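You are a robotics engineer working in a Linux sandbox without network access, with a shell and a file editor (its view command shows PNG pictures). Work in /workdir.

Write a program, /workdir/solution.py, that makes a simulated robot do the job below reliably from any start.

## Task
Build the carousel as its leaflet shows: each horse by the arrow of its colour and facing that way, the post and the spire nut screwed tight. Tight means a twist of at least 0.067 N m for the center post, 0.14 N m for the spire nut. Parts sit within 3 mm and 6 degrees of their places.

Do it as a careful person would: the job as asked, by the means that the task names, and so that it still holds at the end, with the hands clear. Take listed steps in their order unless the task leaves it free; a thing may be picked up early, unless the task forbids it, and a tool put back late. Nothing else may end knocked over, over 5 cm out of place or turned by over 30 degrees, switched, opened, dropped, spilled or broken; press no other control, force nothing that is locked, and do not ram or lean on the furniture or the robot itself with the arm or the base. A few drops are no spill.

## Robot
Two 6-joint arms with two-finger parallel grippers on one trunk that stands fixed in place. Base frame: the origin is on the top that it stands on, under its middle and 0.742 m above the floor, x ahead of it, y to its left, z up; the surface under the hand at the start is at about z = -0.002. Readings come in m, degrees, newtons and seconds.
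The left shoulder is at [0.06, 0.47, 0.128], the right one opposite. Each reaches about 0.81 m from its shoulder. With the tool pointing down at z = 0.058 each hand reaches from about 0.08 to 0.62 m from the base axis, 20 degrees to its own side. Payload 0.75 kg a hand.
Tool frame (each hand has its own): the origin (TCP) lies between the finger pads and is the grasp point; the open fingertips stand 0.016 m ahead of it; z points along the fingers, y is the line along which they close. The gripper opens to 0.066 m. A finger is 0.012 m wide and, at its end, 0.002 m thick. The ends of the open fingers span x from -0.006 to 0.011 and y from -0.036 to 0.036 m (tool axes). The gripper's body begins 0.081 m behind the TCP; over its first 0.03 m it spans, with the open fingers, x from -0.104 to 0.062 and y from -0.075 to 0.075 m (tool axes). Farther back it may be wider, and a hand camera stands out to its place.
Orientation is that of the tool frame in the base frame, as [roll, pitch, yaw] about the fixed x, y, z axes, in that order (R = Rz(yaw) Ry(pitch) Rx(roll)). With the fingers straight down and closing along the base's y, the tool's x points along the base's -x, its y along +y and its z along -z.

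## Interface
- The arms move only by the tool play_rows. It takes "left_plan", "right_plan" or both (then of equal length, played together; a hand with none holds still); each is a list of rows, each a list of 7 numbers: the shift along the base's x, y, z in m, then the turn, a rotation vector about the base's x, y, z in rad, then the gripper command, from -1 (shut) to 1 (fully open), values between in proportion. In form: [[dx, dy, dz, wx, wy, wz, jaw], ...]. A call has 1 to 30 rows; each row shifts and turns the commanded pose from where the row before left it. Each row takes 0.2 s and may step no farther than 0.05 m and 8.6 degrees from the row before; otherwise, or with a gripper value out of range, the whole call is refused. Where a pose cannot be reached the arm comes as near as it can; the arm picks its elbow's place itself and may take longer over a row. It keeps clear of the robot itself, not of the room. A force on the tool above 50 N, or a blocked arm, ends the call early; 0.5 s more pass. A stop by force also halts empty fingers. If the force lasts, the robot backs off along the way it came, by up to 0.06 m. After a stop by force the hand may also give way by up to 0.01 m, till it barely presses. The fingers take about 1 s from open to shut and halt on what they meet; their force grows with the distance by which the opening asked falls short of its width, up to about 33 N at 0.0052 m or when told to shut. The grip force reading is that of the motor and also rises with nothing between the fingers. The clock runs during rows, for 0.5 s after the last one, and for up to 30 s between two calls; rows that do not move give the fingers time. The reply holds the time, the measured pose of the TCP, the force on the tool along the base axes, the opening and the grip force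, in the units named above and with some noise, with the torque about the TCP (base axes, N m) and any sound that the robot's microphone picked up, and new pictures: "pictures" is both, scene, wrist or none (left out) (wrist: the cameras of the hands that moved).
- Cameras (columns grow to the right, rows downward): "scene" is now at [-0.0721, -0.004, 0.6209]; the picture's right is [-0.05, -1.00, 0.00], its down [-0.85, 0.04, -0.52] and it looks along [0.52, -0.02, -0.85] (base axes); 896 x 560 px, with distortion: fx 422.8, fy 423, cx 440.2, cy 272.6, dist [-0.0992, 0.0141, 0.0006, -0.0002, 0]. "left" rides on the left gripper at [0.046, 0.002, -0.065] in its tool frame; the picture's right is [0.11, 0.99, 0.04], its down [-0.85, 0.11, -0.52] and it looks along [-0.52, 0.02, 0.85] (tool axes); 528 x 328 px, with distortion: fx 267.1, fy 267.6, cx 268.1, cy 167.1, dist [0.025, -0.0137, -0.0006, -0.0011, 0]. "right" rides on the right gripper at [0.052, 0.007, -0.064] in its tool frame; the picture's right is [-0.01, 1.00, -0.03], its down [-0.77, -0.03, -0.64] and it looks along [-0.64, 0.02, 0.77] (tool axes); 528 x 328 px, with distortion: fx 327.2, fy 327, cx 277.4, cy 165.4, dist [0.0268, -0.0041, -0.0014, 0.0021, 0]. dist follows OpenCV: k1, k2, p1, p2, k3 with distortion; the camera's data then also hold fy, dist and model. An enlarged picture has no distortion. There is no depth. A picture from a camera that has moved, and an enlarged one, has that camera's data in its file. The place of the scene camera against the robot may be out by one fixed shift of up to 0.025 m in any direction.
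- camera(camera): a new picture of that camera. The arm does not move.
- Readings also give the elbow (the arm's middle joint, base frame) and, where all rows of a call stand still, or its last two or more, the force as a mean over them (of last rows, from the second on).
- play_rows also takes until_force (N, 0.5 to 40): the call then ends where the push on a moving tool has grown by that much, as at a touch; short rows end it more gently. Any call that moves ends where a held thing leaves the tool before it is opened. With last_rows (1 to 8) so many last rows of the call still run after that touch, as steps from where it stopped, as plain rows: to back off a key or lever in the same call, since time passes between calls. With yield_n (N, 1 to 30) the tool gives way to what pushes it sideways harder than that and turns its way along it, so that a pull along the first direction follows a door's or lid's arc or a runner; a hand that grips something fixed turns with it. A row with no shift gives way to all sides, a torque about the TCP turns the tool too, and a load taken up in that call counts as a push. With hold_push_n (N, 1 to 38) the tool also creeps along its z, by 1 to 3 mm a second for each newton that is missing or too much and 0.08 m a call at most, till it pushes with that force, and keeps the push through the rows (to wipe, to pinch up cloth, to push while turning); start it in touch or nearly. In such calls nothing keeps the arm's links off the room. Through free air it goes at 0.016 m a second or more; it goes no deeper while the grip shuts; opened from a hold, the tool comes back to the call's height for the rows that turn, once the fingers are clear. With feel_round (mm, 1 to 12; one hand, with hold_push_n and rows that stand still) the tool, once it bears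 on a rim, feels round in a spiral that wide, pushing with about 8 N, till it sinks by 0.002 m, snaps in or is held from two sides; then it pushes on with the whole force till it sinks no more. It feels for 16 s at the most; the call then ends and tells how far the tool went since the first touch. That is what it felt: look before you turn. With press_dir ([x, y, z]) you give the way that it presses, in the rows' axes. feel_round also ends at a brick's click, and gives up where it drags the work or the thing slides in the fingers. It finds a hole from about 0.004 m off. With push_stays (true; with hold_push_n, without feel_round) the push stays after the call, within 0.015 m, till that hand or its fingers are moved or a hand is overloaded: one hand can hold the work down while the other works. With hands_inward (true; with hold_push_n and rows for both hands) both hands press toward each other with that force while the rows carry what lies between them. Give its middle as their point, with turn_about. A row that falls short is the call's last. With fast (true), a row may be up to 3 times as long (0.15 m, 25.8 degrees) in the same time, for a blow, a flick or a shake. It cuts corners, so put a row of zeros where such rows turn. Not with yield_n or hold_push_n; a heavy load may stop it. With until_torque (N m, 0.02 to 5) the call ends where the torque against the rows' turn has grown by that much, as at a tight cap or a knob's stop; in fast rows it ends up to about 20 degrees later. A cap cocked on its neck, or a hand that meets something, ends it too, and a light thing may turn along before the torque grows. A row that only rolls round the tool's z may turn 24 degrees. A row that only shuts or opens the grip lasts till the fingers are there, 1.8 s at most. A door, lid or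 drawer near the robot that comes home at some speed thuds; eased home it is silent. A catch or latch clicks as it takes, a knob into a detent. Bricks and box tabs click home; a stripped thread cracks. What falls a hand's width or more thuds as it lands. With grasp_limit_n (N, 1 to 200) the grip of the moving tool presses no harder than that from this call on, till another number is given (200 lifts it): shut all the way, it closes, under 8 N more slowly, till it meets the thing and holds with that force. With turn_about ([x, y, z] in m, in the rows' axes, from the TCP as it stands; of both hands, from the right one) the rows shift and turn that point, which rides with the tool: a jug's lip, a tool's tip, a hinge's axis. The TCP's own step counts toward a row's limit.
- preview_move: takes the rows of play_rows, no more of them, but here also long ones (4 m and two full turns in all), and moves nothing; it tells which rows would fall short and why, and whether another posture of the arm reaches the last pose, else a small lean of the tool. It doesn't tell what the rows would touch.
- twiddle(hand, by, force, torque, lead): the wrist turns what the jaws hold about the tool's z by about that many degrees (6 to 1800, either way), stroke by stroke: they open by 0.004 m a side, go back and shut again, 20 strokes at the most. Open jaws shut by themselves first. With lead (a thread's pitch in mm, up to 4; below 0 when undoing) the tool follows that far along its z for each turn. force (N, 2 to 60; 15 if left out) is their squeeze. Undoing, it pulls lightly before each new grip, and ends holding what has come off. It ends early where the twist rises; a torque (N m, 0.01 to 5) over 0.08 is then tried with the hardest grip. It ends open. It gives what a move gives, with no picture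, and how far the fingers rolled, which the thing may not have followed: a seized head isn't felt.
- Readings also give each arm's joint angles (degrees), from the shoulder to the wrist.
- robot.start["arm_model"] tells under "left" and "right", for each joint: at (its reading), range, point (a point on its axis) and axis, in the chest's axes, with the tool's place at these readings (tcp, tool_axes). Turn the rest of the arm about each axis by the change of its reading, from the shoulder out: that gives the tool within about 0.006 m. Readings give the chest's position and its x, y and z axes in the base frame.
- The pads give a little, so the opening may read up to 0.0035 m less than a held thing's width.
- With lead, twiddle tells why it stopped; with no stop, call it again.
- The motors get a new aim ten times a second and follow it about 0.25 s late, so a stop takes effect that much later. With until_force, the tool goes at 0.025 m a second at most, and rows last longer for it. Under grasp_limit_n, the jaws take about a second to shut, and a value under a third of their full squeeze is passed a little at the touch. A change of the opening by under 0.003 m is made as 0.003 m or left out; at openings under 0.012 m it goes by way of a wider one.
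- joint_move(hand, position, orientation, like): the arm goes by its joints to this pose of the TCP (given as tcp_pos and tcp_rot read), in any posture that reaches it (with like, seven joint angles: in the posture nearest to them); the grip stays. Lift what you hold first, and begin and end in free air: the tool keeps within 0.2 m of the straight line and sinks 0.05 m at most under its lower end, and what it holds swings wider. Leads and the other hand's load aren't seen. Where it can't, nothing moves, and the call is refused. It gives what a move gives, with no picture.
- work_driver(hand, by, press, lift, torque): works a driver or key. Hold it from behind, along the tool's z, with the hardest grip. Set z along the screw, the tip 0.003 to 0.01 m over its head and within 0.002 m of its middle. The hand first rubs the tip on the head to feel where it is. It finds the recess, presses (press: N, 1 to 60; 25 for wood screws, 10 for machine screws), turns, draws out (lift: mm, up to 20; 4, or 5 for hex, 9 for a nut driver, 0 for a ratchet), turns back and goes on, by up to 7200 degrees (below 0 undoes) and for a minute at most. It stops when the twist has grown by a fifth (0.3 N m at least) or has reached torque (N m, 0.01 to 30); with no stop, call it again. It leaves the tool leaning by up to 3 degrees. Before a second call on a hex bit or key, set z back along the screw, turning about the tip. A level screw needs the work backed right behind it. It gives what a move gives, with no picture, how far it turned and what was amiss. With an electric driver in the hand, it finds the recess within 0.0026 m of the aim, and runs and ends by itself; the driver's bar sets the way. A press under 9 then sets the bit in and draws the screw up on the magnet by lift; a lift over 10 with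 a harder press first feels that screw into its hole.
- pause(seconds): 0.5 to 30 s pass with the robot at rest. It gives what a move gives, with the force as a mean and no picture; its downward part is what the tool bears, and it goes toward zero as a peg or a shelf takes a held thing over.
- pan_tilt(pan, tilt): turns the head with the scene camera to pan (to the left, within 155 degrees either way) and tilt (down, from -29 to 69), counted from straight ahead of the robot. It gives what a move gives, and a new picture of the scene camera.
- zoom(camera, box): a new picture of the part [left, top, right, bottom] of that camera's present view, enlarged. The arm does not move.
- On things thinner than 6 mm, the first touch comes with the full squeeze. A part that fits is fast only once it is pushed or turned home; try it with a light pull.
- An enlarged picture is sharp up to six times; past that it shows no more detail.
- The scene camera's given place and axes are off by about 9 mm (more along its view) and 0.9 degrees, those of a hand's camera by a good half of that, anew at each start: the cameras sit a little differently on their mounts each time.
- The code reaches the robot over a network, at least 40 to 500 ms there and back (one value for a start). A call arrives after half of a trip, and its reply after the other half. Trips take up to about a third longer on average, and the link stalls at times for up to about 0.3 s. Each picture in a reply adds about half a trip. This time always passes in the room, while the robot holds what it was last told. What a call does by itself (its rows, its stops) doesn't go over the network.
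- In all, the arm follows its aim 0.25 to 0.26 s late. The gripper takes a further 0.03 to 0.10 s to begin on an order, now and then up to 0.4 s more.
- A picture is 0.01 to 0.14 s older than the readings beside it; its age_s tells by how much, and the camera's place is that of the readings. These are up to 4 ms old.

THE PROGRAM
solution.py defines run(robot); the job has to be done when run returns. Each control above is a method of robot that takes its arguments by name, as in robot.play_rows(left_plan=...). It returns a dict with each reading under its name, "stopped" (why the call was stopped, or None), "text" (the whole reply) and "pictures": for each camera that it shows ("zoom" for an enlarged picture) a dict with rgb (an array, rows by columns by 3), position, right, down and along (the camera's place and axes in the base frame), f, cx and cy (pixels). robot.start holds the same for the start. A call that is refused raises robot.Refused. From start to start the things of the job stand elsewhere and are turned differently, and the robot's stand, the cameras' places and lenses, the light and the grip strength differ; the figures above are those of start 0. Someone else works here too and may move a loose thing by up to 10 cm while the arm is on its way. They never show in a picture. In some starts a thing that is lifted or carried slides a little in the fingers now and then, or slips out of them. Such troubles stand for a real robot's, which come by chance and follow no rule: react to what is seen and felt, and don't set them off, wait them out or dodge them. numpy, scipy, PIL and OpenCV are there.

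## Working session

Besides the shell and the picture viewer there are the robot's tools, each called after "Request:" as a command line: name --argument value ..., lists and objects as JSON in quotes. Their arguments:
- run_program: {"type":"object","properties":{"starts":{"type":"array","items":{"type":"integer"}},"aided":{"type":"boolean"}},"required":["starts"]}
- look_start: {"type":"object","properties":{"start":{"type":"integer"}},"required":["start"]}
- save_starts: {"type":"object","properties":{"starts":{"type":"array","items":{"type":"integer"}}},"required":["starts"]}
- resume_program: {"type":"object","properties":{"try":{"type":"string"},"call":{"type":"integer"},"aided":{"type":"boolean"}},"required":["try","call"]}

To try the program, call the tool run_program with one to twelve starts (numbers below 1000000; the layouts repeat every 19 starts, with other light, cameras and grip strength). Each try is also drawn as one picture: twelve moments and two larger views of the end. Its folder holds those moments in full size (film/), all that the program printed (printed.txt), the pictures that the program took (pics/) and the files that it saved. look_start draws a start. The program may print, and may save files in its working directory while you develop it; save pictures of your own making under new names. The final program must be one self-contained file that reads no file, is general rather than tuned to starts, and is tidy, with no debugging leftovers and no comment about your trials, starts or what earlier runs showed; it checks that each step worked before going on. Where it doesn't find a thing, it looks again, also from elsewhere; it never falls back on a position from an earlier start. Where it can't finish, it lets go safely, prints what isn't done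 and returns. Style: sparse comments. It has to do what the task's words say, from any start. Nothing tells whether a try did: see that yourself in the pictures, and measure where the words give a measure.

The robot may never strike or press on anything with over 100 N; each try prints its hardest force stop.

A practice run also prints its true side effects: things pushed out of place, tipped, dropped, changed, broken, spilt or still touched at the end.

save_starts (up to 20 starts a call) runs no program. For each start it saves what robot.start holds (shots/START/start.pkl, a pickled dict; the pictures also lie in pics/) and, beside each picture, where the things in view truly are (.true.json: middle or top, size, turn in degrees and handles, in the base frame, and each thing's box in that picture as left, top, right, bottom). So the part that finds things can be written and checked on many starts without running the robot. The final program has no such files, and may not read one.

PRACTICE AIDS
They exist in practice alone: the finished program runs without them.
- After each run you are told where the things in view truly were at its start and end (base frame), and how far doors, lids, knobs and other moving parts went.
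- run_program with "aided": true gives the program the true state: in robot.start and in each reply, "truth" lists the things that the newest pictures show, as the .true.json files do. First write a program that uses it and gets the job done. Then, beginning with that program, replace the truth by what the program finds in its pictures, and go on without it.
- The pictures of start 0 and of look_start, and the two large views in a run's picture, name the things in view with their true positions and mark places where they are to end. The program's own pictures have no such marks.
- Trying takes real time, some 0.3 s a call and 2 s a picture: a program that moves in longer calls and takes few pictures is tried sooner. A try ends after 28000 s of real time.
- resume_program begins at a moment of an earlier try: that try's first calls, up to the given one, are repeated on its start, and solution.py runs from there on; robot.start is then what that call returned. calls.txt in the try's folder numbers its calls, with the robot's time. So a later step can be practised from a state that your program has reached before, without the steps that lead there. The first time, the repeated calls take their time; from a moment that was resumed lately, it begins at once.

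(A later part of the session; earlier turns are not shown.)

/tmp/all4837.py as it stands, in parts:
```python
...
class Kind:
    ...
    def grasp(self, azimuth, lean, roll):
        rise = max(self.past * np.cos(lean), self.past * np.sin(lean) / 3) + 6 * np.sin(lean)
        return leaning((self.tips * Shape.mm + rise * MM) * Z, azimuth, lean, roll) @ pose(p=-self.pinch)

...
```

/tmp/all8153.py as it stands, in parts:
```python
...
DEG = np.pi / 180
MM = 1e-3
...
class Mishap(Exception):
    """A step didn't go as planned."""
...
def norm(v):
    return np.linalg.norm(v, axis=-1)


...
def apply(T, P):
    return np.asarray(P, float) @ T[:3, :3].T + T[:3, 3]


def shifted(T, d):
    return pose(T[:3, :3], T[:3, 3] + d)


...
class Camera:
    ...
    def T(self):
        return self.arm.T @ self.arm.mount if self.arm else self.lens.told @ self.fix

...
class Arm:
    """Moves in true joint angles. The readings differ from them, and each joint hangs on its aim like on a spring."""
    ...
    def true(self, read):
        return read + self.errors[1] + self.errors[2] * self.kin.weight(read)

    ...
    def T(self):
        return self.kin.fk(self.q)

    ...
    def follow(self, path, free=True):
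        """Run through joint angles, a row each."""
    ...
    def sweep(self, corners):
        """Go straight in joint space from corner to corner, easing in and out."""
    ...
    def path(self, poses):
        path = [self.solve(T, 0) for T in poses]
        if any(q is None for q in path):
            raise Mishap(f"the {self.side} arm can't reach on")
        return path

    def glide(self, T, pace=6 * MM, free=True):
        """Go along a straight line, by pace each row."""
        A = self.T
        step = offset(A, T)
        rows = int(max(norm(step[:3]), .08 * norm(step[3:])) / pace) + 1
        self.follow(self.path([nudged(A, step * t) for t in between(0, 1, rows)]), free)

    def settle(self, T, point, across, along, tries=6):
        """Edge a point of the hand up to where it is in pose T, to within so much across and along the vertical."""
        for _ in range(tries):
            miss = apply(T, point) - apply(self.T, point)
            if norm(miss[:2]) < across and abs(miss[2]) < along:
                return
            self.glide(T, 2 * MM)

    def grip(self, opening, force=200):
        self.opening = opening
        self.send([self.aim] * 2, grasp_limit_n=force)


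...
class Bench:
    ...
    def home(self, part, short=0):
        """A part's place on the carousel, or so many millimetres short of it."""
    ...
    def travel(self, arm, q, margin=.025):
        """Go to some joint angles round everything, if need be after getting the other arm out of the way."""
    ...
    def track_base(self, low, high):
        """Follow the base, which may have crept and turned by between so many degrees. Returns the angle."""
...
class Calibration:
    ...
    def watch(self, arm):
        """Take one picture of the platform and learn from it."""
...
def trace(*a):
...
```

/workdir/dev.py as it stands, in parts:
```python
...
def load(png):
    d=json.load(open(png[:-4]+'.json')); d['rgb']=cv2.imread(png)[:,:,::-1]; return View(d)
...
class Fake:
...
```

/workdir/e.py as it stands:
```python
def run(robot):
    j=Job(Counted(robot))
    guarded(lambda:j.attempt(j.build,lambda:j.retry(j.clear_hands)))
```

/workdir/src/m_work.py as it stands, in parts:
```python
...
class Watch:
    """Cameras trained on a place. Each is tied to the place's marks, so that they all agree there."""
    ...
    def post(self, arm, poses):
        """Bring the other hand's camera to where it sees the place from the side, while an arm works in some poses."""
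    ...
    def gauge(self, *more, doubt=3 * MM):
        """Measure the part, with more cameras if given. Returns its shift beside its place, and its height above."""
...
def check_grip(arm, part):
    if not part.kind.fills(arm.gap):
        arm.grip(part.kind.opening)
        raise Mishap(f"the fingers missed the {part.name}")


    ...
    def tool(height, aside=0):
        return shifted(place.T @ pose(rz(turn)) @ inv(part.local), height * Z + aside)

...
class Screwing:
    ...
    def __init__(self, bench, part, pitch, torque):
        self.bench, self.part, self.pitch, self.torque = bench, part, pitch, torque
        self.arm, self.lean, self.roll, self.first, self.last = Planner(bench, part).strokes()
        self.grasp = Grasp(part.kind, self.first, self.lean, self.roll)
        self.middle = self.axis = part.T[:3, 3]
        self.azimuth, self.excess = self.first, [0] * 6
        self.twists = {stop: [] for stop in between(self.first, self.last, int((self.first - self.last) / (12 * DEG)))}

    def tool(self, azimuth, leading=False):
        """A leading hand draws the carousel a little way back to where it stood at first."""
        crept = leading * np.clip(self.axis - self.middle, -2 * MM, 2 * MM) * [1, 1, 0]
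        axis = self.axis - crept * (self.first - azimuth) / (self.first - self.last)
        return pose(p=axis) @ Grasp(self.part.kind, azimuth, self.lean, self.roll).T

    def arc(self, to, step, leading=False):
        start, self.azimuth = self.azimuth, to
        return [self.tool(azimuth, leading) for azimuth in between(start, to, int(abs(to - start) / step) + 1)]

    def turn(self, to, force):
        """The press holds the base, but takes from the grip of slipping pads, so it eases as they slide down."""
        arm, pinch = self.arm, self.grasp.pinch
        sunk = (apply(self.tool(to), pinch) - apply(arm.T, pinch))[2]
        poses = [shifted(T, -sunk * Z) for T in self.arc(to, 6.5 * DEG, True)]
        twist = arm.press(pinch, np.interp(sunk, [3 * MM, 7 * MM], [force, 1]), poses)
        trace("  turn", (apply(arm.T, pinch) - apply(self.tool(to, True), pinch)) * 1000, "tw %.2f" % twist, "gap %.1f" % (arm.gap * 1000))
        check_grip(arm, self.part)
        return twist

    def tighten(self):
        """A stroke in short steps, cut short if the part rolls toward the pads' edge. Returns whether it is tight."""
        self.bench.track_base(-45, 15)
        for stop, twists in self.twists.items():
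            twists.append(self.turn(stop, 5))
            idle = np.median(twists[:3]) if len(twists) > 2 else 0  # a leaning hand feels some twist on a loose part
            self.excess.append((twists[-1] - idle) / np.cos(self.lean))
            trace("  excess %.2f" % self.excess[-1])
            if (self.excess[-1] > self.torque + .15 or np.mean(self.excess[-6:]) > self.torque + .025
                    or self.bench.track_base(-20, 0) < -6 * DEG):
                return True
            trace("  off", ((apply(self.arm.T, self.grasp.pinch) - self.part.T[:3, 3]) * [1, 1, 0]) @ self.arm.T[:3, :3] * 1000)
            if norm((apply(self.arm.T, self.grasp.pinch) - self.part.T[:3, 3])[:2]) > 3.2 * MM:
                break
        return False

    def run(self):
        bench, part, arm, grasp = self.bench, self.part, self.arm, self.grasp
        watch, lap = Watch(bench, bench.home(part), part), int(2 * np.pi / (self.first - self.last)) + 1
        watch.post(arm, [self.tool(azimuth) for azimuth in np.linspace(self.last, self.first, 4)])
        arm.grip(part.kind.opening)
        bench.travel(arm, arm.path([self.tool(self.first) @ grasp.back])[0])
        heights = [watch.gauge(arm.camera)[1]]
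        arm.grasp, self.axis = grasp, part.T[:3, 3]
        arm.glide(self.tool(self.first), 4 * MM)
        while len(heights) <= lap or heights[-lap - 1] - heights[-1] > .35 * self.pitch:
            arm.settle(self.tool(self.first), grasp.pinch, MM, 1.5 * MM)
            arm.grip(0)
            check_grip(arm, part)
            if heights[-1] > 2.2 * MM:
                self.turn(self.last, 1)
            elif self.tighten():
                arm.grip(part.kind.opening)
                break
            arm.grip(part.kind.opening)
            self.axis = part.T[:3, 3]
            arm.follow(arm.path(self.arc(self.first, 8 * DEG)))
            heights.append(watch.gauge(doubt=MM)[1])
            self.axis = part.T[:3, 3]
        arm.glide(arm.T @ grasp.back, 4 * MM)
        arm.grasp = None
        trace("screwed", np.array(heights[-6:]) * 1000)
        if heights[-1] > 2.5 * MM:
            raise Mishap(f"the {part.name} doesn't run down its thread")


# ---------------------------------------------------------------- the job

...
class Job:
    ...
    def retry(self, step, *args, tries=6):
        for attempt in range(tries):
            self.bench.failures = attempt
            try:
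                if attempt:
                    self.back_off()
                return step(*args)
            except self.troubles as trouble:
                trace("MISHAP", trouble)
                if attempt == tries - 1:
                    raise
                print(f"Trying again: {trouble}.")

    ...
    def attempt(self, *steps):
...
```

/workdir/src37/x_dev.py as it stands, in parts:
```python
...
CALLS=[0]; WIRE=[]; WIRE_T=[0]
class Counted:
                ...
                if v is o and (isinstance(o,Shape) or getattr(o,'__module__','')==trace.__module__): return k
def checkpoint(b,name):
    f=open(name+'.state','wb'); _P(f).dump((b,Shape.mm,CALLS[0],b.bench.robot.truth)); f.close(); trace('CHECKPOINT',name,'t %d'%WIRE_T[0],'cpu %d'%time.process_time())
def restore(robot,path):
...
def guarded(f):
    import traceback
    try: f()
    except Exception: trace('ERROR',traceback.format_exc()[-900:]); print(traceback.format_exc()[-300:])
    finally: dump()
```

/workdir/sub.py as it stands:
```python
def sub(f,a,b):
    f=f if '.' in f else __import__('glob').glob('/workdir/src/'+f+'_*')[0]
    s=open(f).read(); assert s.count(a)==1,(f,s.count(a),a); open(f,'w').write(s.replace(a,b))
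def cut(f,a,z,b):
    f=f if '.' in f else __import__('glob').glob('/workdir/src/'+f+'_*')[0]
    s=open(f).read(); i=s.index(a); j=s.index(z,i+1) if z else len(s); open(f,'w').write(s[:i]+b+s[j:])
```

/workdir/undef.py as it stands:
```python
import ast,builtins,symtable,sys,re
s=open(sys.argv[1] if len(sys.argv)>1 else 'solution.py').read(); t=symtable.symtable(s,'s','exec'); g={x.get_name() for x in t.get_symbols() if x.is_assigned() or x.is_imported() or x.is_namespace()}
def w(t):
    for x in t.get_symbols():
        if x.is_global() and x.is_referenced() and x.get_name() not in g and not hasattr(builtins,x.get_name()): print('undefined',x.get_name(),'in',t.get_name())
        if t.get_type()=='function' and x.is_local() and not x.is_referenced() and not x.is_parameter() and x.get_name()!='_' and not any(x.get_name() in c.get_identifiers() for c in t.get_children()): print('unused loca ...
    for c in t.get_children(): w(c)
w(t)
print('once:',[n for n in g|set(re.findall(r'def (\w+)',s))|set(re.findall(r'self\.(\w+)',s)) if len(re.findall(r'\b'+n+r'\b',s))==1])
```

```bash
cd /workdir && python3 - <<'E'
from sub import *
cut('m','    def tighten(self)','    def run(self)','''    def tighten(self):
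        """A stroke in short steps, cut short if the part rolls toward the pads' edge. Returns whether it is plainly tight."""
        self.bench.track_base(-45, 15)
        self.felt = [0]
        for stop, twists in self.twists.items():
            twists.append(self.turn(stop, 5))
            idle = np.median(twists[:3]) if len(twists) > 2 else .04  # the hand feels some twist on a loose part, too
            self.felt.append((twists[-1] - idle) / np.cos(self.lean))
            trace("  excess %.2f" % self.felt[-1])
            if min(twists[-1], self.felt[-1]) > self.torque + .13 or self.bench.track_base(-20, 0) < -6 * DEG:
                return True
            trace("  off", ((apply(self.arm.T, self.grasp.pinch) - self.part.T[:3, 3]) * [1, 1, 0]) @ self.arm.T[:3, :3] * 1000)
            if norm((apply(self.arm.T, self.grasp.pinch) - self.part.T[:3, 3])[:2]) > 3.2 * MM:
                break
        return False

    def stalled(self):
        """Whether the part has hardly sunk in a whole turn, or in a stroke in which the hand felt the torque."""
        (*before, (laps, height)) = self.heights
        span = .15 if sorted(self.felt)[-2:][0] > self.torque + .035 else 1
        sinking = [(then - height) / (laps - at) for at, then in before if laps - at >= span]
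        return bool(sinking) and sinking[-1] < .4 * self.pitch

''')
sub('m','''        self.azimuth, self.excess = self.first, [0] * 6
''','''        self.azimuth, self.laps, self.heights, self.felt = self.first, 0., [], [0]
''')
sub('m','''        poses = [shifted(T, -sunk * Z)''','''        self.laps += (self.azimuth - to) / (2 * np.pi)
        poses = [shifted(T, -sunk * Z)''')
cut('m','        watch, lap = Watch','# ---------------------------------------------------------------- the job','''        watch = Watch(bench, bench.home(part), part)
        watch.post(arm, [self.tool(azimuth) for azimuth in np.linspace(self.last, self.first, 4)])
        arm.grip(part.kind.opening)
        bench.travel(arm, arm.path([self.tool(self.first) @ grasp.back])[0])
        self.heights.append((0, height := watch.gauge(arm.camera)[1]))
        arm.grasp, self.axis = grasp, part.T[:3, 3]
        arm.glide(self.tool(self.first), 4 * MM)
        while not self.stalled():
            arm.settle(self.tool(self.first), grasp.pinch, MM, 1.5 * MM)
            arm.grip(0)
            check_grip(arm, part)
            if height > 2.2 * MM:
                self.turn(self.last, 1)
            tight = height <= 2.2 * MM and self.tighten()
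            arm.grip(part.kind.opening)
            if tight:
                break
            self.axis = part.T[:3, 3]
            arm.follow(arm.path(self.arc(self.first, 8 * DEG)))
            self.heights.append((self.laps, height := watch.gauge(doubt=MM)[1]))
            self.axis = part.T[:3, 3]
        arm.glide(arm.T @ grasp.back, 4 * MM)
        arm.grasp = None
        trace("screwed", np.array(self.heights[-6:])[:, 1] * 1000)
        if height > 2.5 * MM:
            raise Mishap(f"the {part.name} doesn't run down its thread")


''')
E
python3 undef.py | grep -v "unused local"; for s in 3 8 10; do echo; grep -n "gap \|CHECKPOINT\|plan" runs/035_start$s/trace.txt | grep -v turn | awk '{printf "%s %s %s; ",$1,$2,$3}' | sed 's/[0-9]*:c/c/g'; done; sed -n 285,332p runs/035_start3/calls.txt | cut -c1-60 | tr '\n' ';'
```

```text
once: ['fill_truth', 'restore', 'least_squares', 'io', 'persistent_id', '__getattr__']

c57 CHECKPOINT cal; c74 plan collar; c76 plan nut; c81 plan post; c88 gap 14.3; c284 CHECKPOINT post; c292 plan collar; c294 plan nut; c299 plan green; c308 gap 2.4; c331 CHECKPOINT green; c339 plan pink; c346 gap 2.4; c373 CHECKPOINT pink; c381 plan black; c391 gap 2.4; c414 CHECKPOINT black; c423 plan yellow; c434 gap 2.4; c462 CHECKPOINT yellow; c471 plan blue; c480 gap 2.4; c504 CHECKPOINT blue; c513 plan white; c523 gap 2.4; c552 CHECKPOINT white; c560 plan drum; c571 gap 36.0; c595 CHECKPOINT drum; c605 plan collar; c607 plan nut; c611 plan disc; c618 gap 19.9; c645 CHECKPOINT disc; c654 plan canopy; c662 gap 25.2; c689 CHECKPOINT canopy; c696 plan collar; c703 gap 27.6; c738 CHECKPOINT collar; c745 plan nut; c754 gap 21.0; c1059 CHECKPOINT nut; 
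c61 CHECKPOINT cal; c78 plan collar; c80 plan nut; c85 plan post; c94 gap 15.6; c277 CHECKPOINT post; c286 plan collar; c288 plan nut; c293 plan green; c301 gap 2.7; c330 CHECKPOINT green; c341 plan pink; c348 gap 2.7; c376 CHECKPOINT pink; c388 plan black; c401 gap 2.3; c428 CHECKPOINT black; c436 plan yellow; c444 gap 2.3; c468 CHECKPOINT yellow; c478 plan blue; c492 gap 2.7; c517 CHECKPOINT blue; c526 plan white; c537 gap 2.7; c559 CHECKPOINT white; c568 plan drum; c583 gap 39.4; c606 CHECKPOINT drum; c616 plan collar; c618 plan nut; c622 plan disc; c629 gap 22.2; c654 CHECKPOINT disc; c662 plan canopy; c676 gap 23.0; c701 CHECKPOINT canopy; c709 plan collar; c719 gap 29.3; c742 CHECKPOINT collar; c750 plan nut; c759 gap 23.0; c990 CHECKPOINT nut; 
c59 CHECKPOINT cal; c76 plan collar; c78 plan nut; c83 plan post; c94 gap 14.2; c405 CHECKPOINT post; c413 plan collar; c415 plan nut; c424 gap 20.8; c438 plan green; c445 gap 2.3; c489 CHECKPOINT green; c497 plan pink; c505 gap 2.3; c533 CHECKPOINT pink; c541 plan black; c552 gap 2.2; c577 CHECKPOINT black; c587 plan yellow; c594 gap 2.3; c619 CHECKPOINT yellow; c628 plan blue; c636 gap 2.3; c678 plan blue; c686 gap 2.5; c720 CHECKPOINT blue; c728 plan white; c735 gap 2.3; c759 CHECKPOINT white; c768 plan drum; c776 gap 34.4; c798 CHECKPOINT drum; c809 plan collar; c811 plan nut; c815 plan disc; c822 gap 19.1; c850 CHECKPOINT disc; c858 plan canopy; c868 gap 21.4; c891 CHECKPOINT canopy; c898 plan collar; c906 gap 25.0; c931 CHECKPOINT collar; c938 plan nut; c945 gap 20.6; c1264 CHECKPOINT nut; 285 554.7 s play_rows;286 560.5 s play_rows;287 560.9 s camera;288 561.6 s zoom;289 562.5 s zoom;290 563.4 s zoom;291 564.0 s zoom;292 564.6 s zoom;293 567.0 s camera;294 568.0 s zoom;295 576.8 s camera;296 577.6 s zoom;297 578.5 s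 zoom;298 579.2 s zoom;299 579.9 s zoom;300 583.1 s play_rows;301 588.1 s play_rows;302 588.4 s zoom;303 588.9 s zoom;304 591.8 s play_rows;305 594.6 s play_rows;306 596.2 s play_rows;307 597.9 s play_rows;308 599.3 s play_rows;309 602.7 s play_rows;310 608.9 s play_rows;311 609.1 s zoom;312 609.6 s zoom;313 614.4 s play_rows;314 618.6 s play_rows;315 618.9 s zoom;316 619.4 s zoom;317 619.8 s zoom;318 624.5 s play_rows;319 626.1 s play_rows;320 628.7 s play_rows;321 629.0 s zoom;322 629.5 s zoom;323 629.9 s zoom;324 632.4 s play_rows;325 632.7 s zoom;326 633.2 s zoom;327 635.4 s play_rows;328 639.2 s play_rows;329 639.5 s zoom;330 640.0 s zoom;331 640.5 s zoom;332 647.2 s play_rows;
```

```bash
cd /workdir && cat > e_drop.py <<'E'
DROPS={0:{'post':0.},1:{'green':.5,'nut':.5},2:{'pink':0.,'drum':.5},3:{'black':1.,'collar':.5},5:{'post':.5},6:{'disc':.3,'canopy':.5},
       7:{'drum':0.,'disc':0.,'canopy':0.,'collar':1.},8:{'white':.8,'nut':1.},9:{'post':1.},12:{'drum':1.,'disc':1.}}
def run(robot):
    R=Counted(robot); todo=dict(DROPS.get(layout(R),{})); sweep=Arm.sweep
    def dropping(arm,corners):
        k=arm.load and arm.load.name.split()[0]
        if k in todo:
            f=todo.pop(k); path=[arm.q]+list(corners); t=min(f*len(corners),len(corners)-1e-6); i=int(t)
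            if f: sweep(arm,path[1:i+1]+[path[i]+(path[i+1]-path[i])*(t-i)])
            trace('DROP',k,f,arm.load.T[:3,3]*1000); arm.grip(arm.gap+5*MM); arm.grip(0); corners=path[i+1:]
        sweep(arm,corners)
    Arm.sweep=dropping
    j=Job(R)
    guarded(lambda:j.attempt(j.build,lambda:j.retry(j.clear_hands)))
E
cat >> src/x_dev.py <<'E'
def layout(robot):
    c=np.array(robot.truth['carousel base']['centre'][:2]+[robot.truth['carousel base']['yaw']/1000])
    B=[[t for f in glob.glob(f'/workdir/shots/{n}/pics/*.true.json') for t in json.load(open(f))['things'] if t['name']=='carousel base'][0] for n in range(19)]
    return int(np.argmin([norm(np.r_[b['centre'][:2],b['yaw']/1000]-c) for b in B]))
E
python3 - <<'E'
from sub import *
sub('m','''                trace("MISHAP", trouble)
''','''                trace("MISHAP", trouble)
                checkpoint(self, "m%d" % CALLS[0], False)
''')
sub('x',"def checkpoint(b,name):","def checkpoint(b,name,say=True):")
sub('x',"f.close(); trace('CHECKPOINT'","f.close(); say and trace('CHECKPOINT'")
from dev import *
print([layout(Fake(n)) for n in range(19,38)])
E
cp e_drop.py e.py; sh mk.sh
```

```text
[0, 1, 2, 3, 4, 5, 6, 7, 8, 9, 10, 11, 12, 13, 14, 15, 16, 17, 18]
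```

Request:
run_program --starts '[19,20,21,22,24,25,26,27,28,31]' --aided true

```text
start 19: the program ran to its end; ended at 321 s after 164 calls; force stops 0; side effects: none; picture: runs/038_start19/film.png
truly, at the start (base frame, m): carousel base middle [0.336, 0.009, 0.034], turned -102.0 degrees; white carousel horse middle [0.153, 0.357, 0.056], turned 9.0 degrees; blue carousel horse middle [0.183, 0.171, 0.056], turned 9.0 degrees; yellow carousel horse middle [0.161, 0.311, 0.056], turned 9.0 degrees; black carousel horse middle [0.19, 0.124, 0.056], turned 9.0 degrees; pink carousel horse middle [0.168, 0.264, 0.056], turned 9.0 degrees; green carousel horse middle [0.175, 0.217, 0.056], turned 9.0 degrees; mirror drum middle [0.35, 0.308, 0.051], turned -136.0 degrees; ceiling disc middle [0.326, -0.194, 0.015], turned -78.0 degrees; striped canopy middle [0.317, -0.417, 0.021], turned 33.0 degrees; canopy collar middle [0.494, -0.194, 0.004], turned 9.0 degrees; center post middle [0.289, 0.183, 0.093], turned 150.0 degrees; spire nut middle [0.469, -0.127, 0.009], turned 145.0 degrees; post holder middle [0.289, 0.183, 0.014], turned -92.0 degrees; horse holder middle [0.17, 0.24, 0.008], turned -81.0 degrees; carousel leaflet middle [0.632, -0.068, 0.127], turned -80.0 degrees
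truly, at the end (base frame, m): carousel base middle [0.336, 0.009, 0.034], turned -102.0 degrees; white carousel horse middle [0.153, 0.357, 0.056], turned 9.0 degrees; blue carousel horse middle [0.183, 0.171, 0.056], turned 9.0 degrees; yellow carousel horse middle [0.161, 0.311, 0.056], turned 9.0 degrees; black carousel horse middle [0.19, 0.124, 0.056], turned 9.0 degrees; pink carousel horse middle [0.168, 0.264, 0.056], turned 9.0 degrees; green carousel horse middle [0.175, 0.217, 0.056], turned 9.0 degrees; mirror drum middle [0.35, 0.308, 0.051], turned -136.0 degrees; ceiling disc middle [0.326, -0.194, 0.015], turned -78.0 degrees; striped canopy middle [0.317, -0.417, 0.021], turned 33.0 degrees; canopy collar middle [0.494, -0.194, 0.004], turned 9.0 degrees; center post middle [0.267, -0.008, 0.066], turned 122.0 degrees; spire nut middle [0.469, -0.127, 0.009], turned 145.0 degrees; horse holder middle [0.17, 0.24, 0.008], turned -81.0 degrees
Trying again: the post has left the fingers.
Trying again: the post isn't where it was.
Trying again: the post isn't where it was.
Trying again: the post isn't where it was.
Trying again: no hand can bring the post to its place.
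Giving up: no hand can bring the post to its place.
Not done: post, green horse, pink horse, black horse, yellow horse, blue horse, white horse, drum, disc, canopy, collar, nut.

start 20: the program ran to its end; ended at 1021 s after 444 calls; force stops 0; side effects: none; picture: runs/038_start20/film.png
truly, at the start (base frame, m): carousel base middle [0.338, 0.01, 0.035], turned -89.0 degrees; white carousel horse middle [0.092, 0.215, 0.057], turned 29.0 degrees; blue carousel horse middle [0.069, 0.257, 0.057], turned 29.0 degrees; yellow carousel horse middle [0.138, 0.132, 0.057], turned 29.0 degrees; black carousel horse middle [0.161, 0.09, 0.057], turned 34.0 degrees; pink carousel horse middle [0.115, 0.173, 0.057], turned 26.0 degrees; green carousel horse middle [0.185, 0.049, 0.057], turned 29.0 degrees; mirror drum middle [0.382, 0.205, 0.052], turned -72.0 degrees; ceiling disc middle [0.231, -0.216, 0.016], turned -71.0 degrees; striped canopy middle [0.443, -0.319, 0.021], turned 85.0 degrees; canopy collar middle [0.405, -0.179, 0.005], turned -85.0 degrees; center post middle [0.316, 0.181, 0.094], turned -23.0 degrees; spire nut middle [0.474, 0.12, 0.009], turned -89.0 degrees; post holder middle [0.316, 0.181, 0.015], turned -71.0 degrees; horse holder middle [0.125, 0.152, 0.008], turned -61.0 degrees; carousel leaflet middle [0.622, 0.081, 0.141], turned -84.0 degrees
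truly, at the end (base frame, m): carousel base middle [0.339, 0.005, 0.035], turned -90.0 degrees; white carousel horse middle [0.091, 0.216, 0.057], turned 29.0 degrees; blue carousel horse middle [0.068, 0.257, 0.057], turned 29.0 degrees; yellow carousel horse middle [0.138, 0.132, 0.057], turned 29.0 degrees; black carousel horse middle [0.16, 0.09, 0.057], turned 36.0 degrees; pink carousel horse middle [0.115, 0.174, 0.057], turned 26.0 degrees; green carousel horse middle [0.255, 0.155, 0.005], turned 159.0 degrees; mirror drum middle [0.382, 0.205, 0.052], turned -72.0 degrees; ceiling disc middle [0.231, -0.216, 0.016], turned -71.0 degrees; striped canopy middle [0.443, -0.319, 0.021], turned 85.0 degrees; canopy collar middle [0.405, -0.179, 0.005], turned -85.0 degrees; center post middle [0.331, 0.005, 0.149], turned 22.0 degrees; spire nut middle [0.474, 0.12, 0.009], turned -89.0 degrees; post holder middle [0.316, 0.181, 0.015], turned -71.0 degrees
Trying again: the green horse has left the fingers.
Trying again: no hand can bring the green horse to its place.
Trying again: no hand can bring the green horse to its place.
Trying again: no hand can bring the green horse to its place.
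Trying again: no hand can bring the green horse to its place.
Giving up: no hand can bring the green horse to its place.
Not done: green horse, pink horse, black horse, yellow horse, blue horse, white horse, drum, disc, canopy, collar, nut.

start 21: the program ran to its end; ended at 4733 s after 2421 calls; force stops 0; side effects: none; picture: runs/038_start21/film.png
truly, at the start (base frame, m): carousel base middle [0.257, -0.096, 0.026], turned -87.0 degrees; white carousel horse middle [0.123, 0.07, 0.047], turned -2.0 degrees; blue carousel horse middle [0.132, 0.3, 0.047], turned -2.0 degrees; yellow carousel horse middle [0.126, 0.162, 0.047], turned -2.0 degrees; black carousel horse middle [0.13, 0.254, 0.047], turned 2.0 degrees; pink carousel horse middle [0.128, 0.208, 0.047], turned -2.0 degrees; green carousel horse middle [0.125, 0.116, 0.047], turned -2.0 degrees; mirror drum middle [0.36, 0.065, 0.042], turned 68.0 degrees; ceiling disc middle [0.24, -0.282, 0.007], turned -73.0 degrees; striped canopy middle [0.245, -0.526, 0.012], turned 71.0 degrees; canopy collar middle [0.352, -0.173, -0.004], turned 111.0 degrees; center post middle [0.223, 0.105, 0.083], turned 3.0 degrees; spire nut middle [0.376, -0.122, 0.001], turned -89.0 degrees; carousel leaflet middle [0.586, -0.043, 0.119], turned -73.0 degrees
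truly, at the end (base frame, m): carousel base middle [0.257, -0.095, 0.026], turned -87.0 degrees; white carousel horse middle [0.123, 0.071, 0.047], turned -2.0 degrees; blue carousel horse middle [0.132, 0.301, 0.047], turned -2.0 degrees; yellow carousel horse middle [0.126, 0.155, 0.048], turned -2.0 degrees; black carousel horse middle [0.13, 0.255, 0.047], turned 2.0 degrees; pink carousel horse middle [0.127, 0.182, 0.045], turned -2.0 degrees; green carousel horse middle [0.202, -0.072, 0.087], turned -118.0 degrees; mirror drum middle [0.36, 0.065, 0.042], turned 68.0 degrees; ceiling disc middle [0.24, -0.282, 0.007], turned -73.0 degrees; striped canopy middle [0.245, -0.526, 0.012], turned 71.0 degrees; canopy collar middle [0.352, -0.173, -0.004], turned 111.0 degrees; center post middle [0.249, -0.095, 0.135], turned 139.0 degrees; spire nut middle [0.376, -0.122, 0.001], turned -89.0 degrees
Trying again: the pink horse has left the fingers.
Trying again: the pink horse isn't to be found.
Trying again: the pink horse isn't to be found.
Trying again: the pink horse isn't to be found.
Trying again: the pink horse isn't to be found.
Giving up: the pink horse isn't to be found.
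Not done: pink horse, black horse, yellow horse, blue horse, white horse, drum, disc, canopy, collar, nut.

start 22: the program ran to its end; ended at 2139 s after 1256 calls; force stops 1, the hardest at 50 N; side effects: none; picture: runs/038_start22/film.png
truly, at the start (base frame, m): carousel base middle [0.295, 0.047, 0.025], turned -74.0 degrees; white carousel horse middle [0.231, 0.245, 0.045], turned -3.0 degrees; blue carousel horse middle [0.236, 0.289, 0.045], turned -5.0 degrees; yellow carousel horse middle [0.244, 0.377, 0.045], turned -5.0 degrees; black carousel horse middle [0.24, 0.333, 0.045], turned -5.0 degrees; pink carousel horse middle [0.227, 0.201, 0.045], turned -5.0 degrees; green carousel horse middle [0.248, 0.421, 0.045], turned -5.0 degrees; mirror drum middle [0.451, 0.077, 0.041], turned -114.0 degrees; ceiling disc middle [0.427, -0.279, 0.007], turned -157.0 degrees; striped canopy middle [0.118, -0.233, 0.012], turned 159.0 degrees; canopy collar middle [0.466, 0.023, -0.003], turned 154.0 degrees; center post middle [0.327, 0.266, 0.08], turned -41.0 degrees; spire nut middle [0.457, -0.061, 0.001], turned -78.0 degrees; post holder middle [0.327, 0.266, 0.006], turned -124.0 degrees; horse holder middle [0.236, 0.311, 0.0], turned -95.0 degrees
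truly, at the end (base frame, m): carousel base middle [0.296, 0.045, 0.025], turned -74.0 degrees; white carousel horse middle [0.255, 0.006, 0.084], turned -44.0 degrees; pink carousel horse middle [0.274, 0.091, 0.084], turned -164.0 degrees; green carousel horse middle [0.24, 0.054, 0.084], turned -104.0 degrees; ceiling disc middle [0.289, 0.043, 0.152], turned 154.0 degrees; striped canopy middle [0.289, 0.042, 0.172], turned -81.0 degrees; canopy collar middle [0.288, 0.043, 0.199], turned -52.0 degrees; center post middle [0.289, 0.043, 0.13], turned -87.0 degrees; spire nut middle [0.289, 0.043, 0.223], turned -113.0 degrees; horse holder middle [0.235, 0.314, 0.0], turned -96.0 degrees; post holder middle [0.325, 0.267, 0.006], turned -123.0 degrees
Trying again: the right arm was stopped in row 1 (right hand): the force on the tool passed its limit at 50 N (the readings are from after the stop); the commanded pose is now the measured one.
Trying again: the collar has left the fingers.
The carousel is built.

start 24: the program ran to its end; ended at 322 s after 137 calls; force stops 0; side effects: mb post was dropped, not set down; picture: runs/038_start24/film.png
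truly, at the start (base frame, m): carousel base middle [0.323, -0.043, 0.03], turned -85.0 degrees; white carousel horse middle [0.28, 0.321, 0.052], turned -9.0 degrees; blue carousel horse middle [0.252, 0.14, 0.052], turned -12.0 degrees; yellow carousel horse middle [0.266, 0.23, 0.052], turned -9.0 degrees; black carousel horse middle [0.259, 0.185, 0.052], turned -9.0 degrees; pink carousel horse middle [0.246, 0.095, 0.052], turned -9.0 degrees; green carousel horse middle [0.273, 0.276, 0.052], turned -9.0 degrees; mirror drum middle [0.382, -0.174, 0.047], turned 51.0 degrees; ceiling disc middle [0.259, -0.483, 0.012], turned -93.0 degrees; striped canopy middle [0.171, -0.236, 0.017], turned -61.0 degrees; canopy collar middle [0.254, -0.34, 0.001], turned 137.0 degrees; center post middle [0.434, 0.094, 0.087], turned -143.0 degrees; spire nut middle [0.312, -0.187, 0.006], turned 36.0 degrees; post holder middle [0.434, 0.094, 0.01], turned -103.0 degrees; horse holder middle [0.261, 0.208, 0.004], turned -99.0 degrees; carousel leaflet middle [0.604, -0.036, 0.133], turned -98.0 degrees
truly, at the end (base frame, m): carousel base middle [0.323, -0.043, 0.03], turned -85.0 degrees; white carousel horse middle [0.28, 0.321, 0.052], turned -9.0 degrees; blue carousel horse middle [0.252, 0.14, 0.052], turned -12.0 degrees; yellow carousel horse middle [0.266, 0.23, 0.052], turned -9.0 degrees; black carousel horse middle [0.259, 0.185, 0.052], turned -9.0 degrees; pink carousel horse middle [0.246, 0.095, 0.052], turned -9.0 degrees; green carousel horse middle [0.273, 0.276, 0.052], turned -9.0 degrees; mirror drum middle [0.382, -0.174, 0.047], turned 51.0 degrees; ceiling disc middle [0.259, -0.483, 0.012], turned -93.0 degrees; striped canopy middle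 [0.171, -0.236, 0.017], turned -61.0 degrees; canopy collar middle [0.254, -0.34, 0.001], turned 137.0 degrees; center post middle [0.347, 0.052, 0.01], turned -116.0 degrees; spire nut middle [0.312, -0.187, 0.006], turned 36.0 degrees; horse holder middle [0.261, 0.208, 0.004], turned -99.0 degrees
Trying again: the post has left the fingers.
Trying again: no hand can bring the post to its place.
Trying again: no hand can bring the post to its place.
Trying again: no hand can bring the post to its place.
Trying again: no hand can bring the post to its place.
Giving up: no hand can bring the post to its place.
Not done: post, green horse, pink horse, black horse, yellow horse, blue horse, white horse, drum, disc, canopy, collar, nut.

start 25: the program ran to its end; ended at 2754 s after 1714 calls; force stops 0; side effects: none; picture: runs/038_start25/film.png
truly, at the start (base frame, m): carousel base middle [0.312, -0.016, 0.027], turned -76.0 degrees; white carousel horse middle [0.226, 0.307, 0.048], turned -5.0 degrees; blue carousel horse middle [0.23, 0.353, 0.048], turned -5.0 degrees; yellow carousel horse middle [0.234, 0.398, 0.048], turned -5.0 degrees; black carousel horse middle [0.218, 0.217, 0.048], turned -5.0 degrees; pink carousel horse middle [0.222, 0.262, 0.048], turned -10.0 degrees; green carousel horse middle [0.214, 0.172, 0.048], turned -5.0 degrees; mirror drum middle [0.087, 0.064, 0.043], turned -174.0 degrees; ceiling disc middle [0.261, -0.196, 0.008], turned -73.0 degrees; striped canopy middle [0.53, -0.44, 0.013], turned 110.0 degrees; canopy collar middle [0.331, -0.359, -0.002], turned 59.0 degrees; center post middle [0.322, 0.16, 0.083], turned 33.0 degrees; spire nut middle [0.455, -0.053, 0.002], turned -157.0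 degrees; post holder middle [0.322, 0.16, 0.007], turned -91.0 degrees; horse holder middle [0.223, 0.285, 0.001], turned -95.0 degrees; carousel leaflet middle [0.595, 0.053, 0.126], turned -81.0 degrees
truly, at the end (base frame, m): carousel base middle [0.316, -0.015, 0.027], turned -86.0 degrees; white carousel horse middle [0.266, -0.045, 0.087], turned -56.0 degrees; pink carousel horse middle [0.304, 0.036, 0.087], turned -176.0 degrees; green carousel horse middle [0.262, 0.006, 0.087], turned -116.0 degrees; ceiling disc middle [0.308, -0.015, 0.157], turned -156.0 degrees; striped canopy middle [0.378, -0.224, 0.016], turned 137.0 degrees; canopy collar middle [0.331, -0.359, -0.002], turned 59.0 degrees; center post middle [0.308, -0.015, 0.135], turned -99.0 degrees; spire nut middle [0.4, -0.278, 0.002], turned -161.0 degrees; horse holder middle [0.223, 0.285, 0.001], turned -95.0 degrees
Trying again: the disc has left the fingers.
Trying again: the canopy has left the fingers.
Trying again: the canopy isn't to be found.
Trying again: the canopy isn't to be found.
Trying again: the canopy isn't to be found.
Trying again: the canopy isn't to be found.
Giving up: the canopy isn't to be found.
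Not done: canopy, collar, nut.

start 26: the program ran to its end; ended at 1987 s after 1186 calls; force stops 0; side effects: none; picture: runs/038_start26/film.png
truly, at the start (base frame, m): carousel base middle [0.323, 0.012, 0.027], turned -80.0 degrees; white carousel horse middle [0.202, 0.382, 0.048], turned -2.0 degrees; blue carousel horse middle [0.194, 0.152, 0.048], turned -2.0 degrees; yellow carousel horse middle [0.2, 0.336, 0.048], turned -2.0 degrees; black carousel horse middle [0.197, 0.244, 0.048], turned -2.0 degrees; pink carousel horse middle [0.195, 0.198, 0.048], turned -2.0 degrees; green carousel horse middle [0.199, 0.29, 0.048], turned -2.0 degrees; mirror drum middle [0.18, 0.01, 0.043], turned -159.0 degrees; ceiling disc middle [0.323, -0.163, 0.008], turned -90.0 degrees; striped canopy middle [0.1, -0.287, 0.014], turned 29.0 degrees; canopy collar middle [0.275, -0.323, -0.002], turned 36.0 degrees; center post middle [0.345, 0.163, 0.084], turned -50.0 degrees; spire nut middle [0.441, -0.029, 0.002], turned -88.0 degrees; post holder middle [0.345, 0.163, 0.007], turned -82.0 degrees; horse holder middle [0.196, 0.267, 0.001], turned -92.0 degrees; carousel leaflet middle [0.609, 0.104, 0.122], turned -85.0 degrees
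truly, at the end (base frame, m): carousel base middle [0.325, 0.011, 0.027], turned -81.0 degrees; white carousel horse middle [0.277, -0.024, 0.088], turned -52.0 degrees; pink carousel horse middle [0.307, 0.061, 0.088], turned -171.0 degrees; green carousel horse middle [0.268, 0.027, 0.088], turned -111.0 degrees; ceiling disc middle [0.317, 0.009, 0.159], turned -143.0 degrees; striped canopy middle [0.317, 0.009, 0.18], turned -71.0 degrees; canopy collar middle [0.317, 0.009, 0.208], turned -53.0 degrees; center post middle [0.316, 0.01, 0.136], turned -94.0 degrees; spire nut middle [0.316, 0.01, 0.232], turned -136.0 degrees; horse holder middle [0.196, 0.267, 0.001], turned -92.0 degrees
Trying again: the disc has left the fingers.
Trying again: the disc isn't where it was.
Trying again: the canopy has left the fingers.
Trying again: the collar has left the fingers.
The carousel is built.

start 27: the program ran to its end; ended at 1190 s after 633 calls; force stops 0; side effects: mb white was dropped, not set down; picture: runs/038_start27/film.png
truly, at the start (base frame, m): carousel base middle [0.29, -0.084, 0.027], turned -86.0 degrees; white carousel horse middle [0.164, 0.109, 0.049], turned 2.0 degrees; blue carousel horse middle [0.162, 0.157, 0.049], turned 6.0 degrees; yellow carousel horse middle [0.158, 0.298, 0.049], turned 2.0 degrees; black carousel horse middle [0.156, 0.345, 0.049], turned 2.0 degrees; pink carousel horse middle [0.159, 0.251, 0.049], turned 2.0 degrees; green carousel horse middle [0.161, 0.204, 0.049], turned 2.0 degrees; mirror drum middle [0.375, 0.094, 0.044], turned -173.0 degrees; ceiling disc middle [0.252, -0.305, 0.008], turned -95.0 degrees; striped canopy middle [0.334, -0.48, 0.013], turned 74.0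 degrees; canopy collar middle [0.361, -0.324, -0.003], turned 70.0 degrees; center post middle [0.304, 0.063, 0.085], turned 77.0 degrees; spire nut middle [0.415, -0.186, 0.001], turned -13.0 degrees; post holder middle [0.304, 0.063, 0.006], turned -70.0 degrees; horse holder middle [0.158, 0.227, 0.0], turned -88.0 degrees; carousel leaflet middle [0.597, -0.1, 0.122], turned -76.0 degrees
truly, at the end (base frame, m): carousel base middle [0.29, -0.084, 0.027], turned -86.0 degrees; white carousel horse middle [0.187, -0.206, -0.003], turned -114.0 degrees; blue carousel horse middle [0.287, -0.137, 0.09], turned 4.0 degrees; yellow carousel horse middle [0.33, -0.107, 0.09], turned 64.0 degrees; black carousel horse middle [0.325, -0.054, 0.09], turned 124.0 degrees; pink carousel horse middle [0.277, -0.031, 0.09], turned -176.0 degrees; green carousel horse middle [0.233, -0.062, 0.09], turned -116.0 degrees; mirror drum middle [0.375, 0.094, 0.044], turned -173.0 degrees; ceiling disc middle [0.252, -0.305, 0.008], turned -95.0 degrees; striped canopy middle [0.334, -0.48, 0.013], turned 74.0 degrees; canopy collar middle [0.361, -0.324, -0.003], turned 70.0 degrees; center post middle [0.282, -0.084, 0.139], turned -159.0 degrees; spire nut middle [0.415, -0.186, 0.001], turned -13.0 degrees; horse holder middle [0.157, 0.229, 0.0], turned -88.0 degrees
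Trying again: the white horse has left the fingers.
Trying again: no hand can bring the white horse to its place.
Trying again: no hand can bring the white horse to its place.
Trying again: no hand can bring the white horse to its place.
Trying again: no hand can bring the white horse to its place.
Giving up: no hand can bring the white horse to its place.
Not done: white horse, drum, disc, canopy, collar, nut.

start 28: the program ran to its end; ended at 1862 s after 1118 calls; force stops 0; side effects: none; picture: runs/038_start28/film.png
truly, at the start (base frame, m): carousel base middle [0.313, -0.109, 0.032], turned -77.0 degrees; white carousel horse middle [0.211, 0.227, 0.053], turned -20.0 degrees; blue carousel horse middle [0.195, 0.184, 0.053], turned -20.0 degrees; yellow carousel horse middle [0.164, 0.098, 0.053], turned -20.0 degrees; black carousel horse middle [0.148, 0.055, 0.053], turned -21.0 degrees; pink carousel horse middle [0.18, 0.141, 0.053], turned -20.0 degrees; green carousel horse middle [0.227, 0.27, 0.053], turned -20.0 degrees; mirror drum middle [0.372, 0.283, 0.048], turned -40.0 degrees; ceiling disc middle [0.443, -0.381, 0.014], turned -84.0 degrees; striped canopy middle [0.279, -0.284, 0.019], turned 76.0 degrees; canopy collar middle [0.405, -0.225, 0.003], turned 47.0 degrees; center post middle [0.387, 0.079, 0.089], turned -13.0 degrees; spire nut middle [0.46, 0.018, 0.007], turned 20.0 degrees; post holder middle [0.387, 0.079, 0.012], turned -103.0 degrees; horse holder middle [0.186, 0.163, 0.006], turned -110.0 degrees; carousel leaflet middle [0.62, -0.075, 0.13], turned -98.0 degrees
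truly, at the end (base frame, m): carousel base middle [0.315, -0.108, 0.032], turned -80.0 degrees; white carousel horse middle [0.268, -0.144, 0.093], turned -51.0 degrees; pink carousel horse middle [0.297, -0.059, 0.093], turned -171.0 degrees; green carousel horse middle [0.258, -0.093, 0.093], turned -110.0 degrees; ceiling disc middle [0.307, -0.109, 0.163], turned -70.0 degrees; striped canopy middle [0.307, -0.11, 0.185], turned 77.0 degrees; canopy collar middle [0.307, -0.11, 0.213], turned -31.0 degrees; center post middle [0.307, -0.11, 0.141], turned 178.0 degrees; spire nut middle [0.307, -0.11, 0.237], turned 162.0 degrees
The carousel is built.

start 31: the program ran to its end; ended at 2930 s after 1383 calls; force stops 1, the hardest at 50 N; side effects: none; picture: runs/038_start31/film.png
truly, at the start (base frame, m): carousel base middle [0.294, -0.13, 0.029], turned -68.0 degrees; white carousel horse middle [0.114, 0.173, 0.051], turned 10.0 degrees; blue carousel horse middle [0.106, 0.219, 0.051], turned 10.0 degrees; yellow carousel horse middle [0.13, 0.081, 0.051], turned 10.0 degrees; black carousel horse middle [0.139, 0.035, 0.051], turned 10.0 degrees; pink carousel horse middle [0.098, 0.265, 0.051], turned 10.0 degrees; green carousel horse middle [0.122, 0.127, 0.051], turned 10.0 degrees; mirror drum middle [0.3, 0.047, 0.046], turned 63.0 degrees; ceiling disc middle [0.314, -0.313, 0.011], turned -82.0 degrees; striped canopy middle [0.487, -0.527, 0.016], turned -10.0 degrees; canopy collar middle [0.505, -0.173, 0.0], turned 13.0 degrees; center post middle [0.42, 0.021, 0.088], turned 87.0 degrees; spire nut middle [0.445, -0.113, 0.004], turned -52.0 degrees
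truly, at the end (base frame, m): carousel base middle [0.277, -0.065, 0.029], turned -69.0 degrees; white carousel horse middle [0.237, -0.11, 0.092], turned -39.0 degrees; pink carousel horse middle [0.25, -0.019, 0.092], turned -159.0 degrees; green carousel horse middle [0.217, -0.061, 0.092], turned -99.0 degrees; ceiling disc middle [0.27, -0.068, 0.163], turned 125.0 degrees; striped canopy middle [0.27, -0.068, 0.185], turned 39.0 degrees; canopy collar middle [0.27, -0.068, 0.214], turned 8.0 degrees; spire nut middle [0.27, -0.068, 0.239], turned -150.0 degrees
Trying again: the base isn't where it was.
Trying again: the drum has left the fingers.
Trying again: the disc has left the fingers.
Trying again: the base isn't to be found.
Trying again: the right arm was stopped in row 5 (right hand): the force on the tool passed its limit at 50 N (the readings are from after the stop); the commanded pose is now the measured one.
The carousel is built.
```

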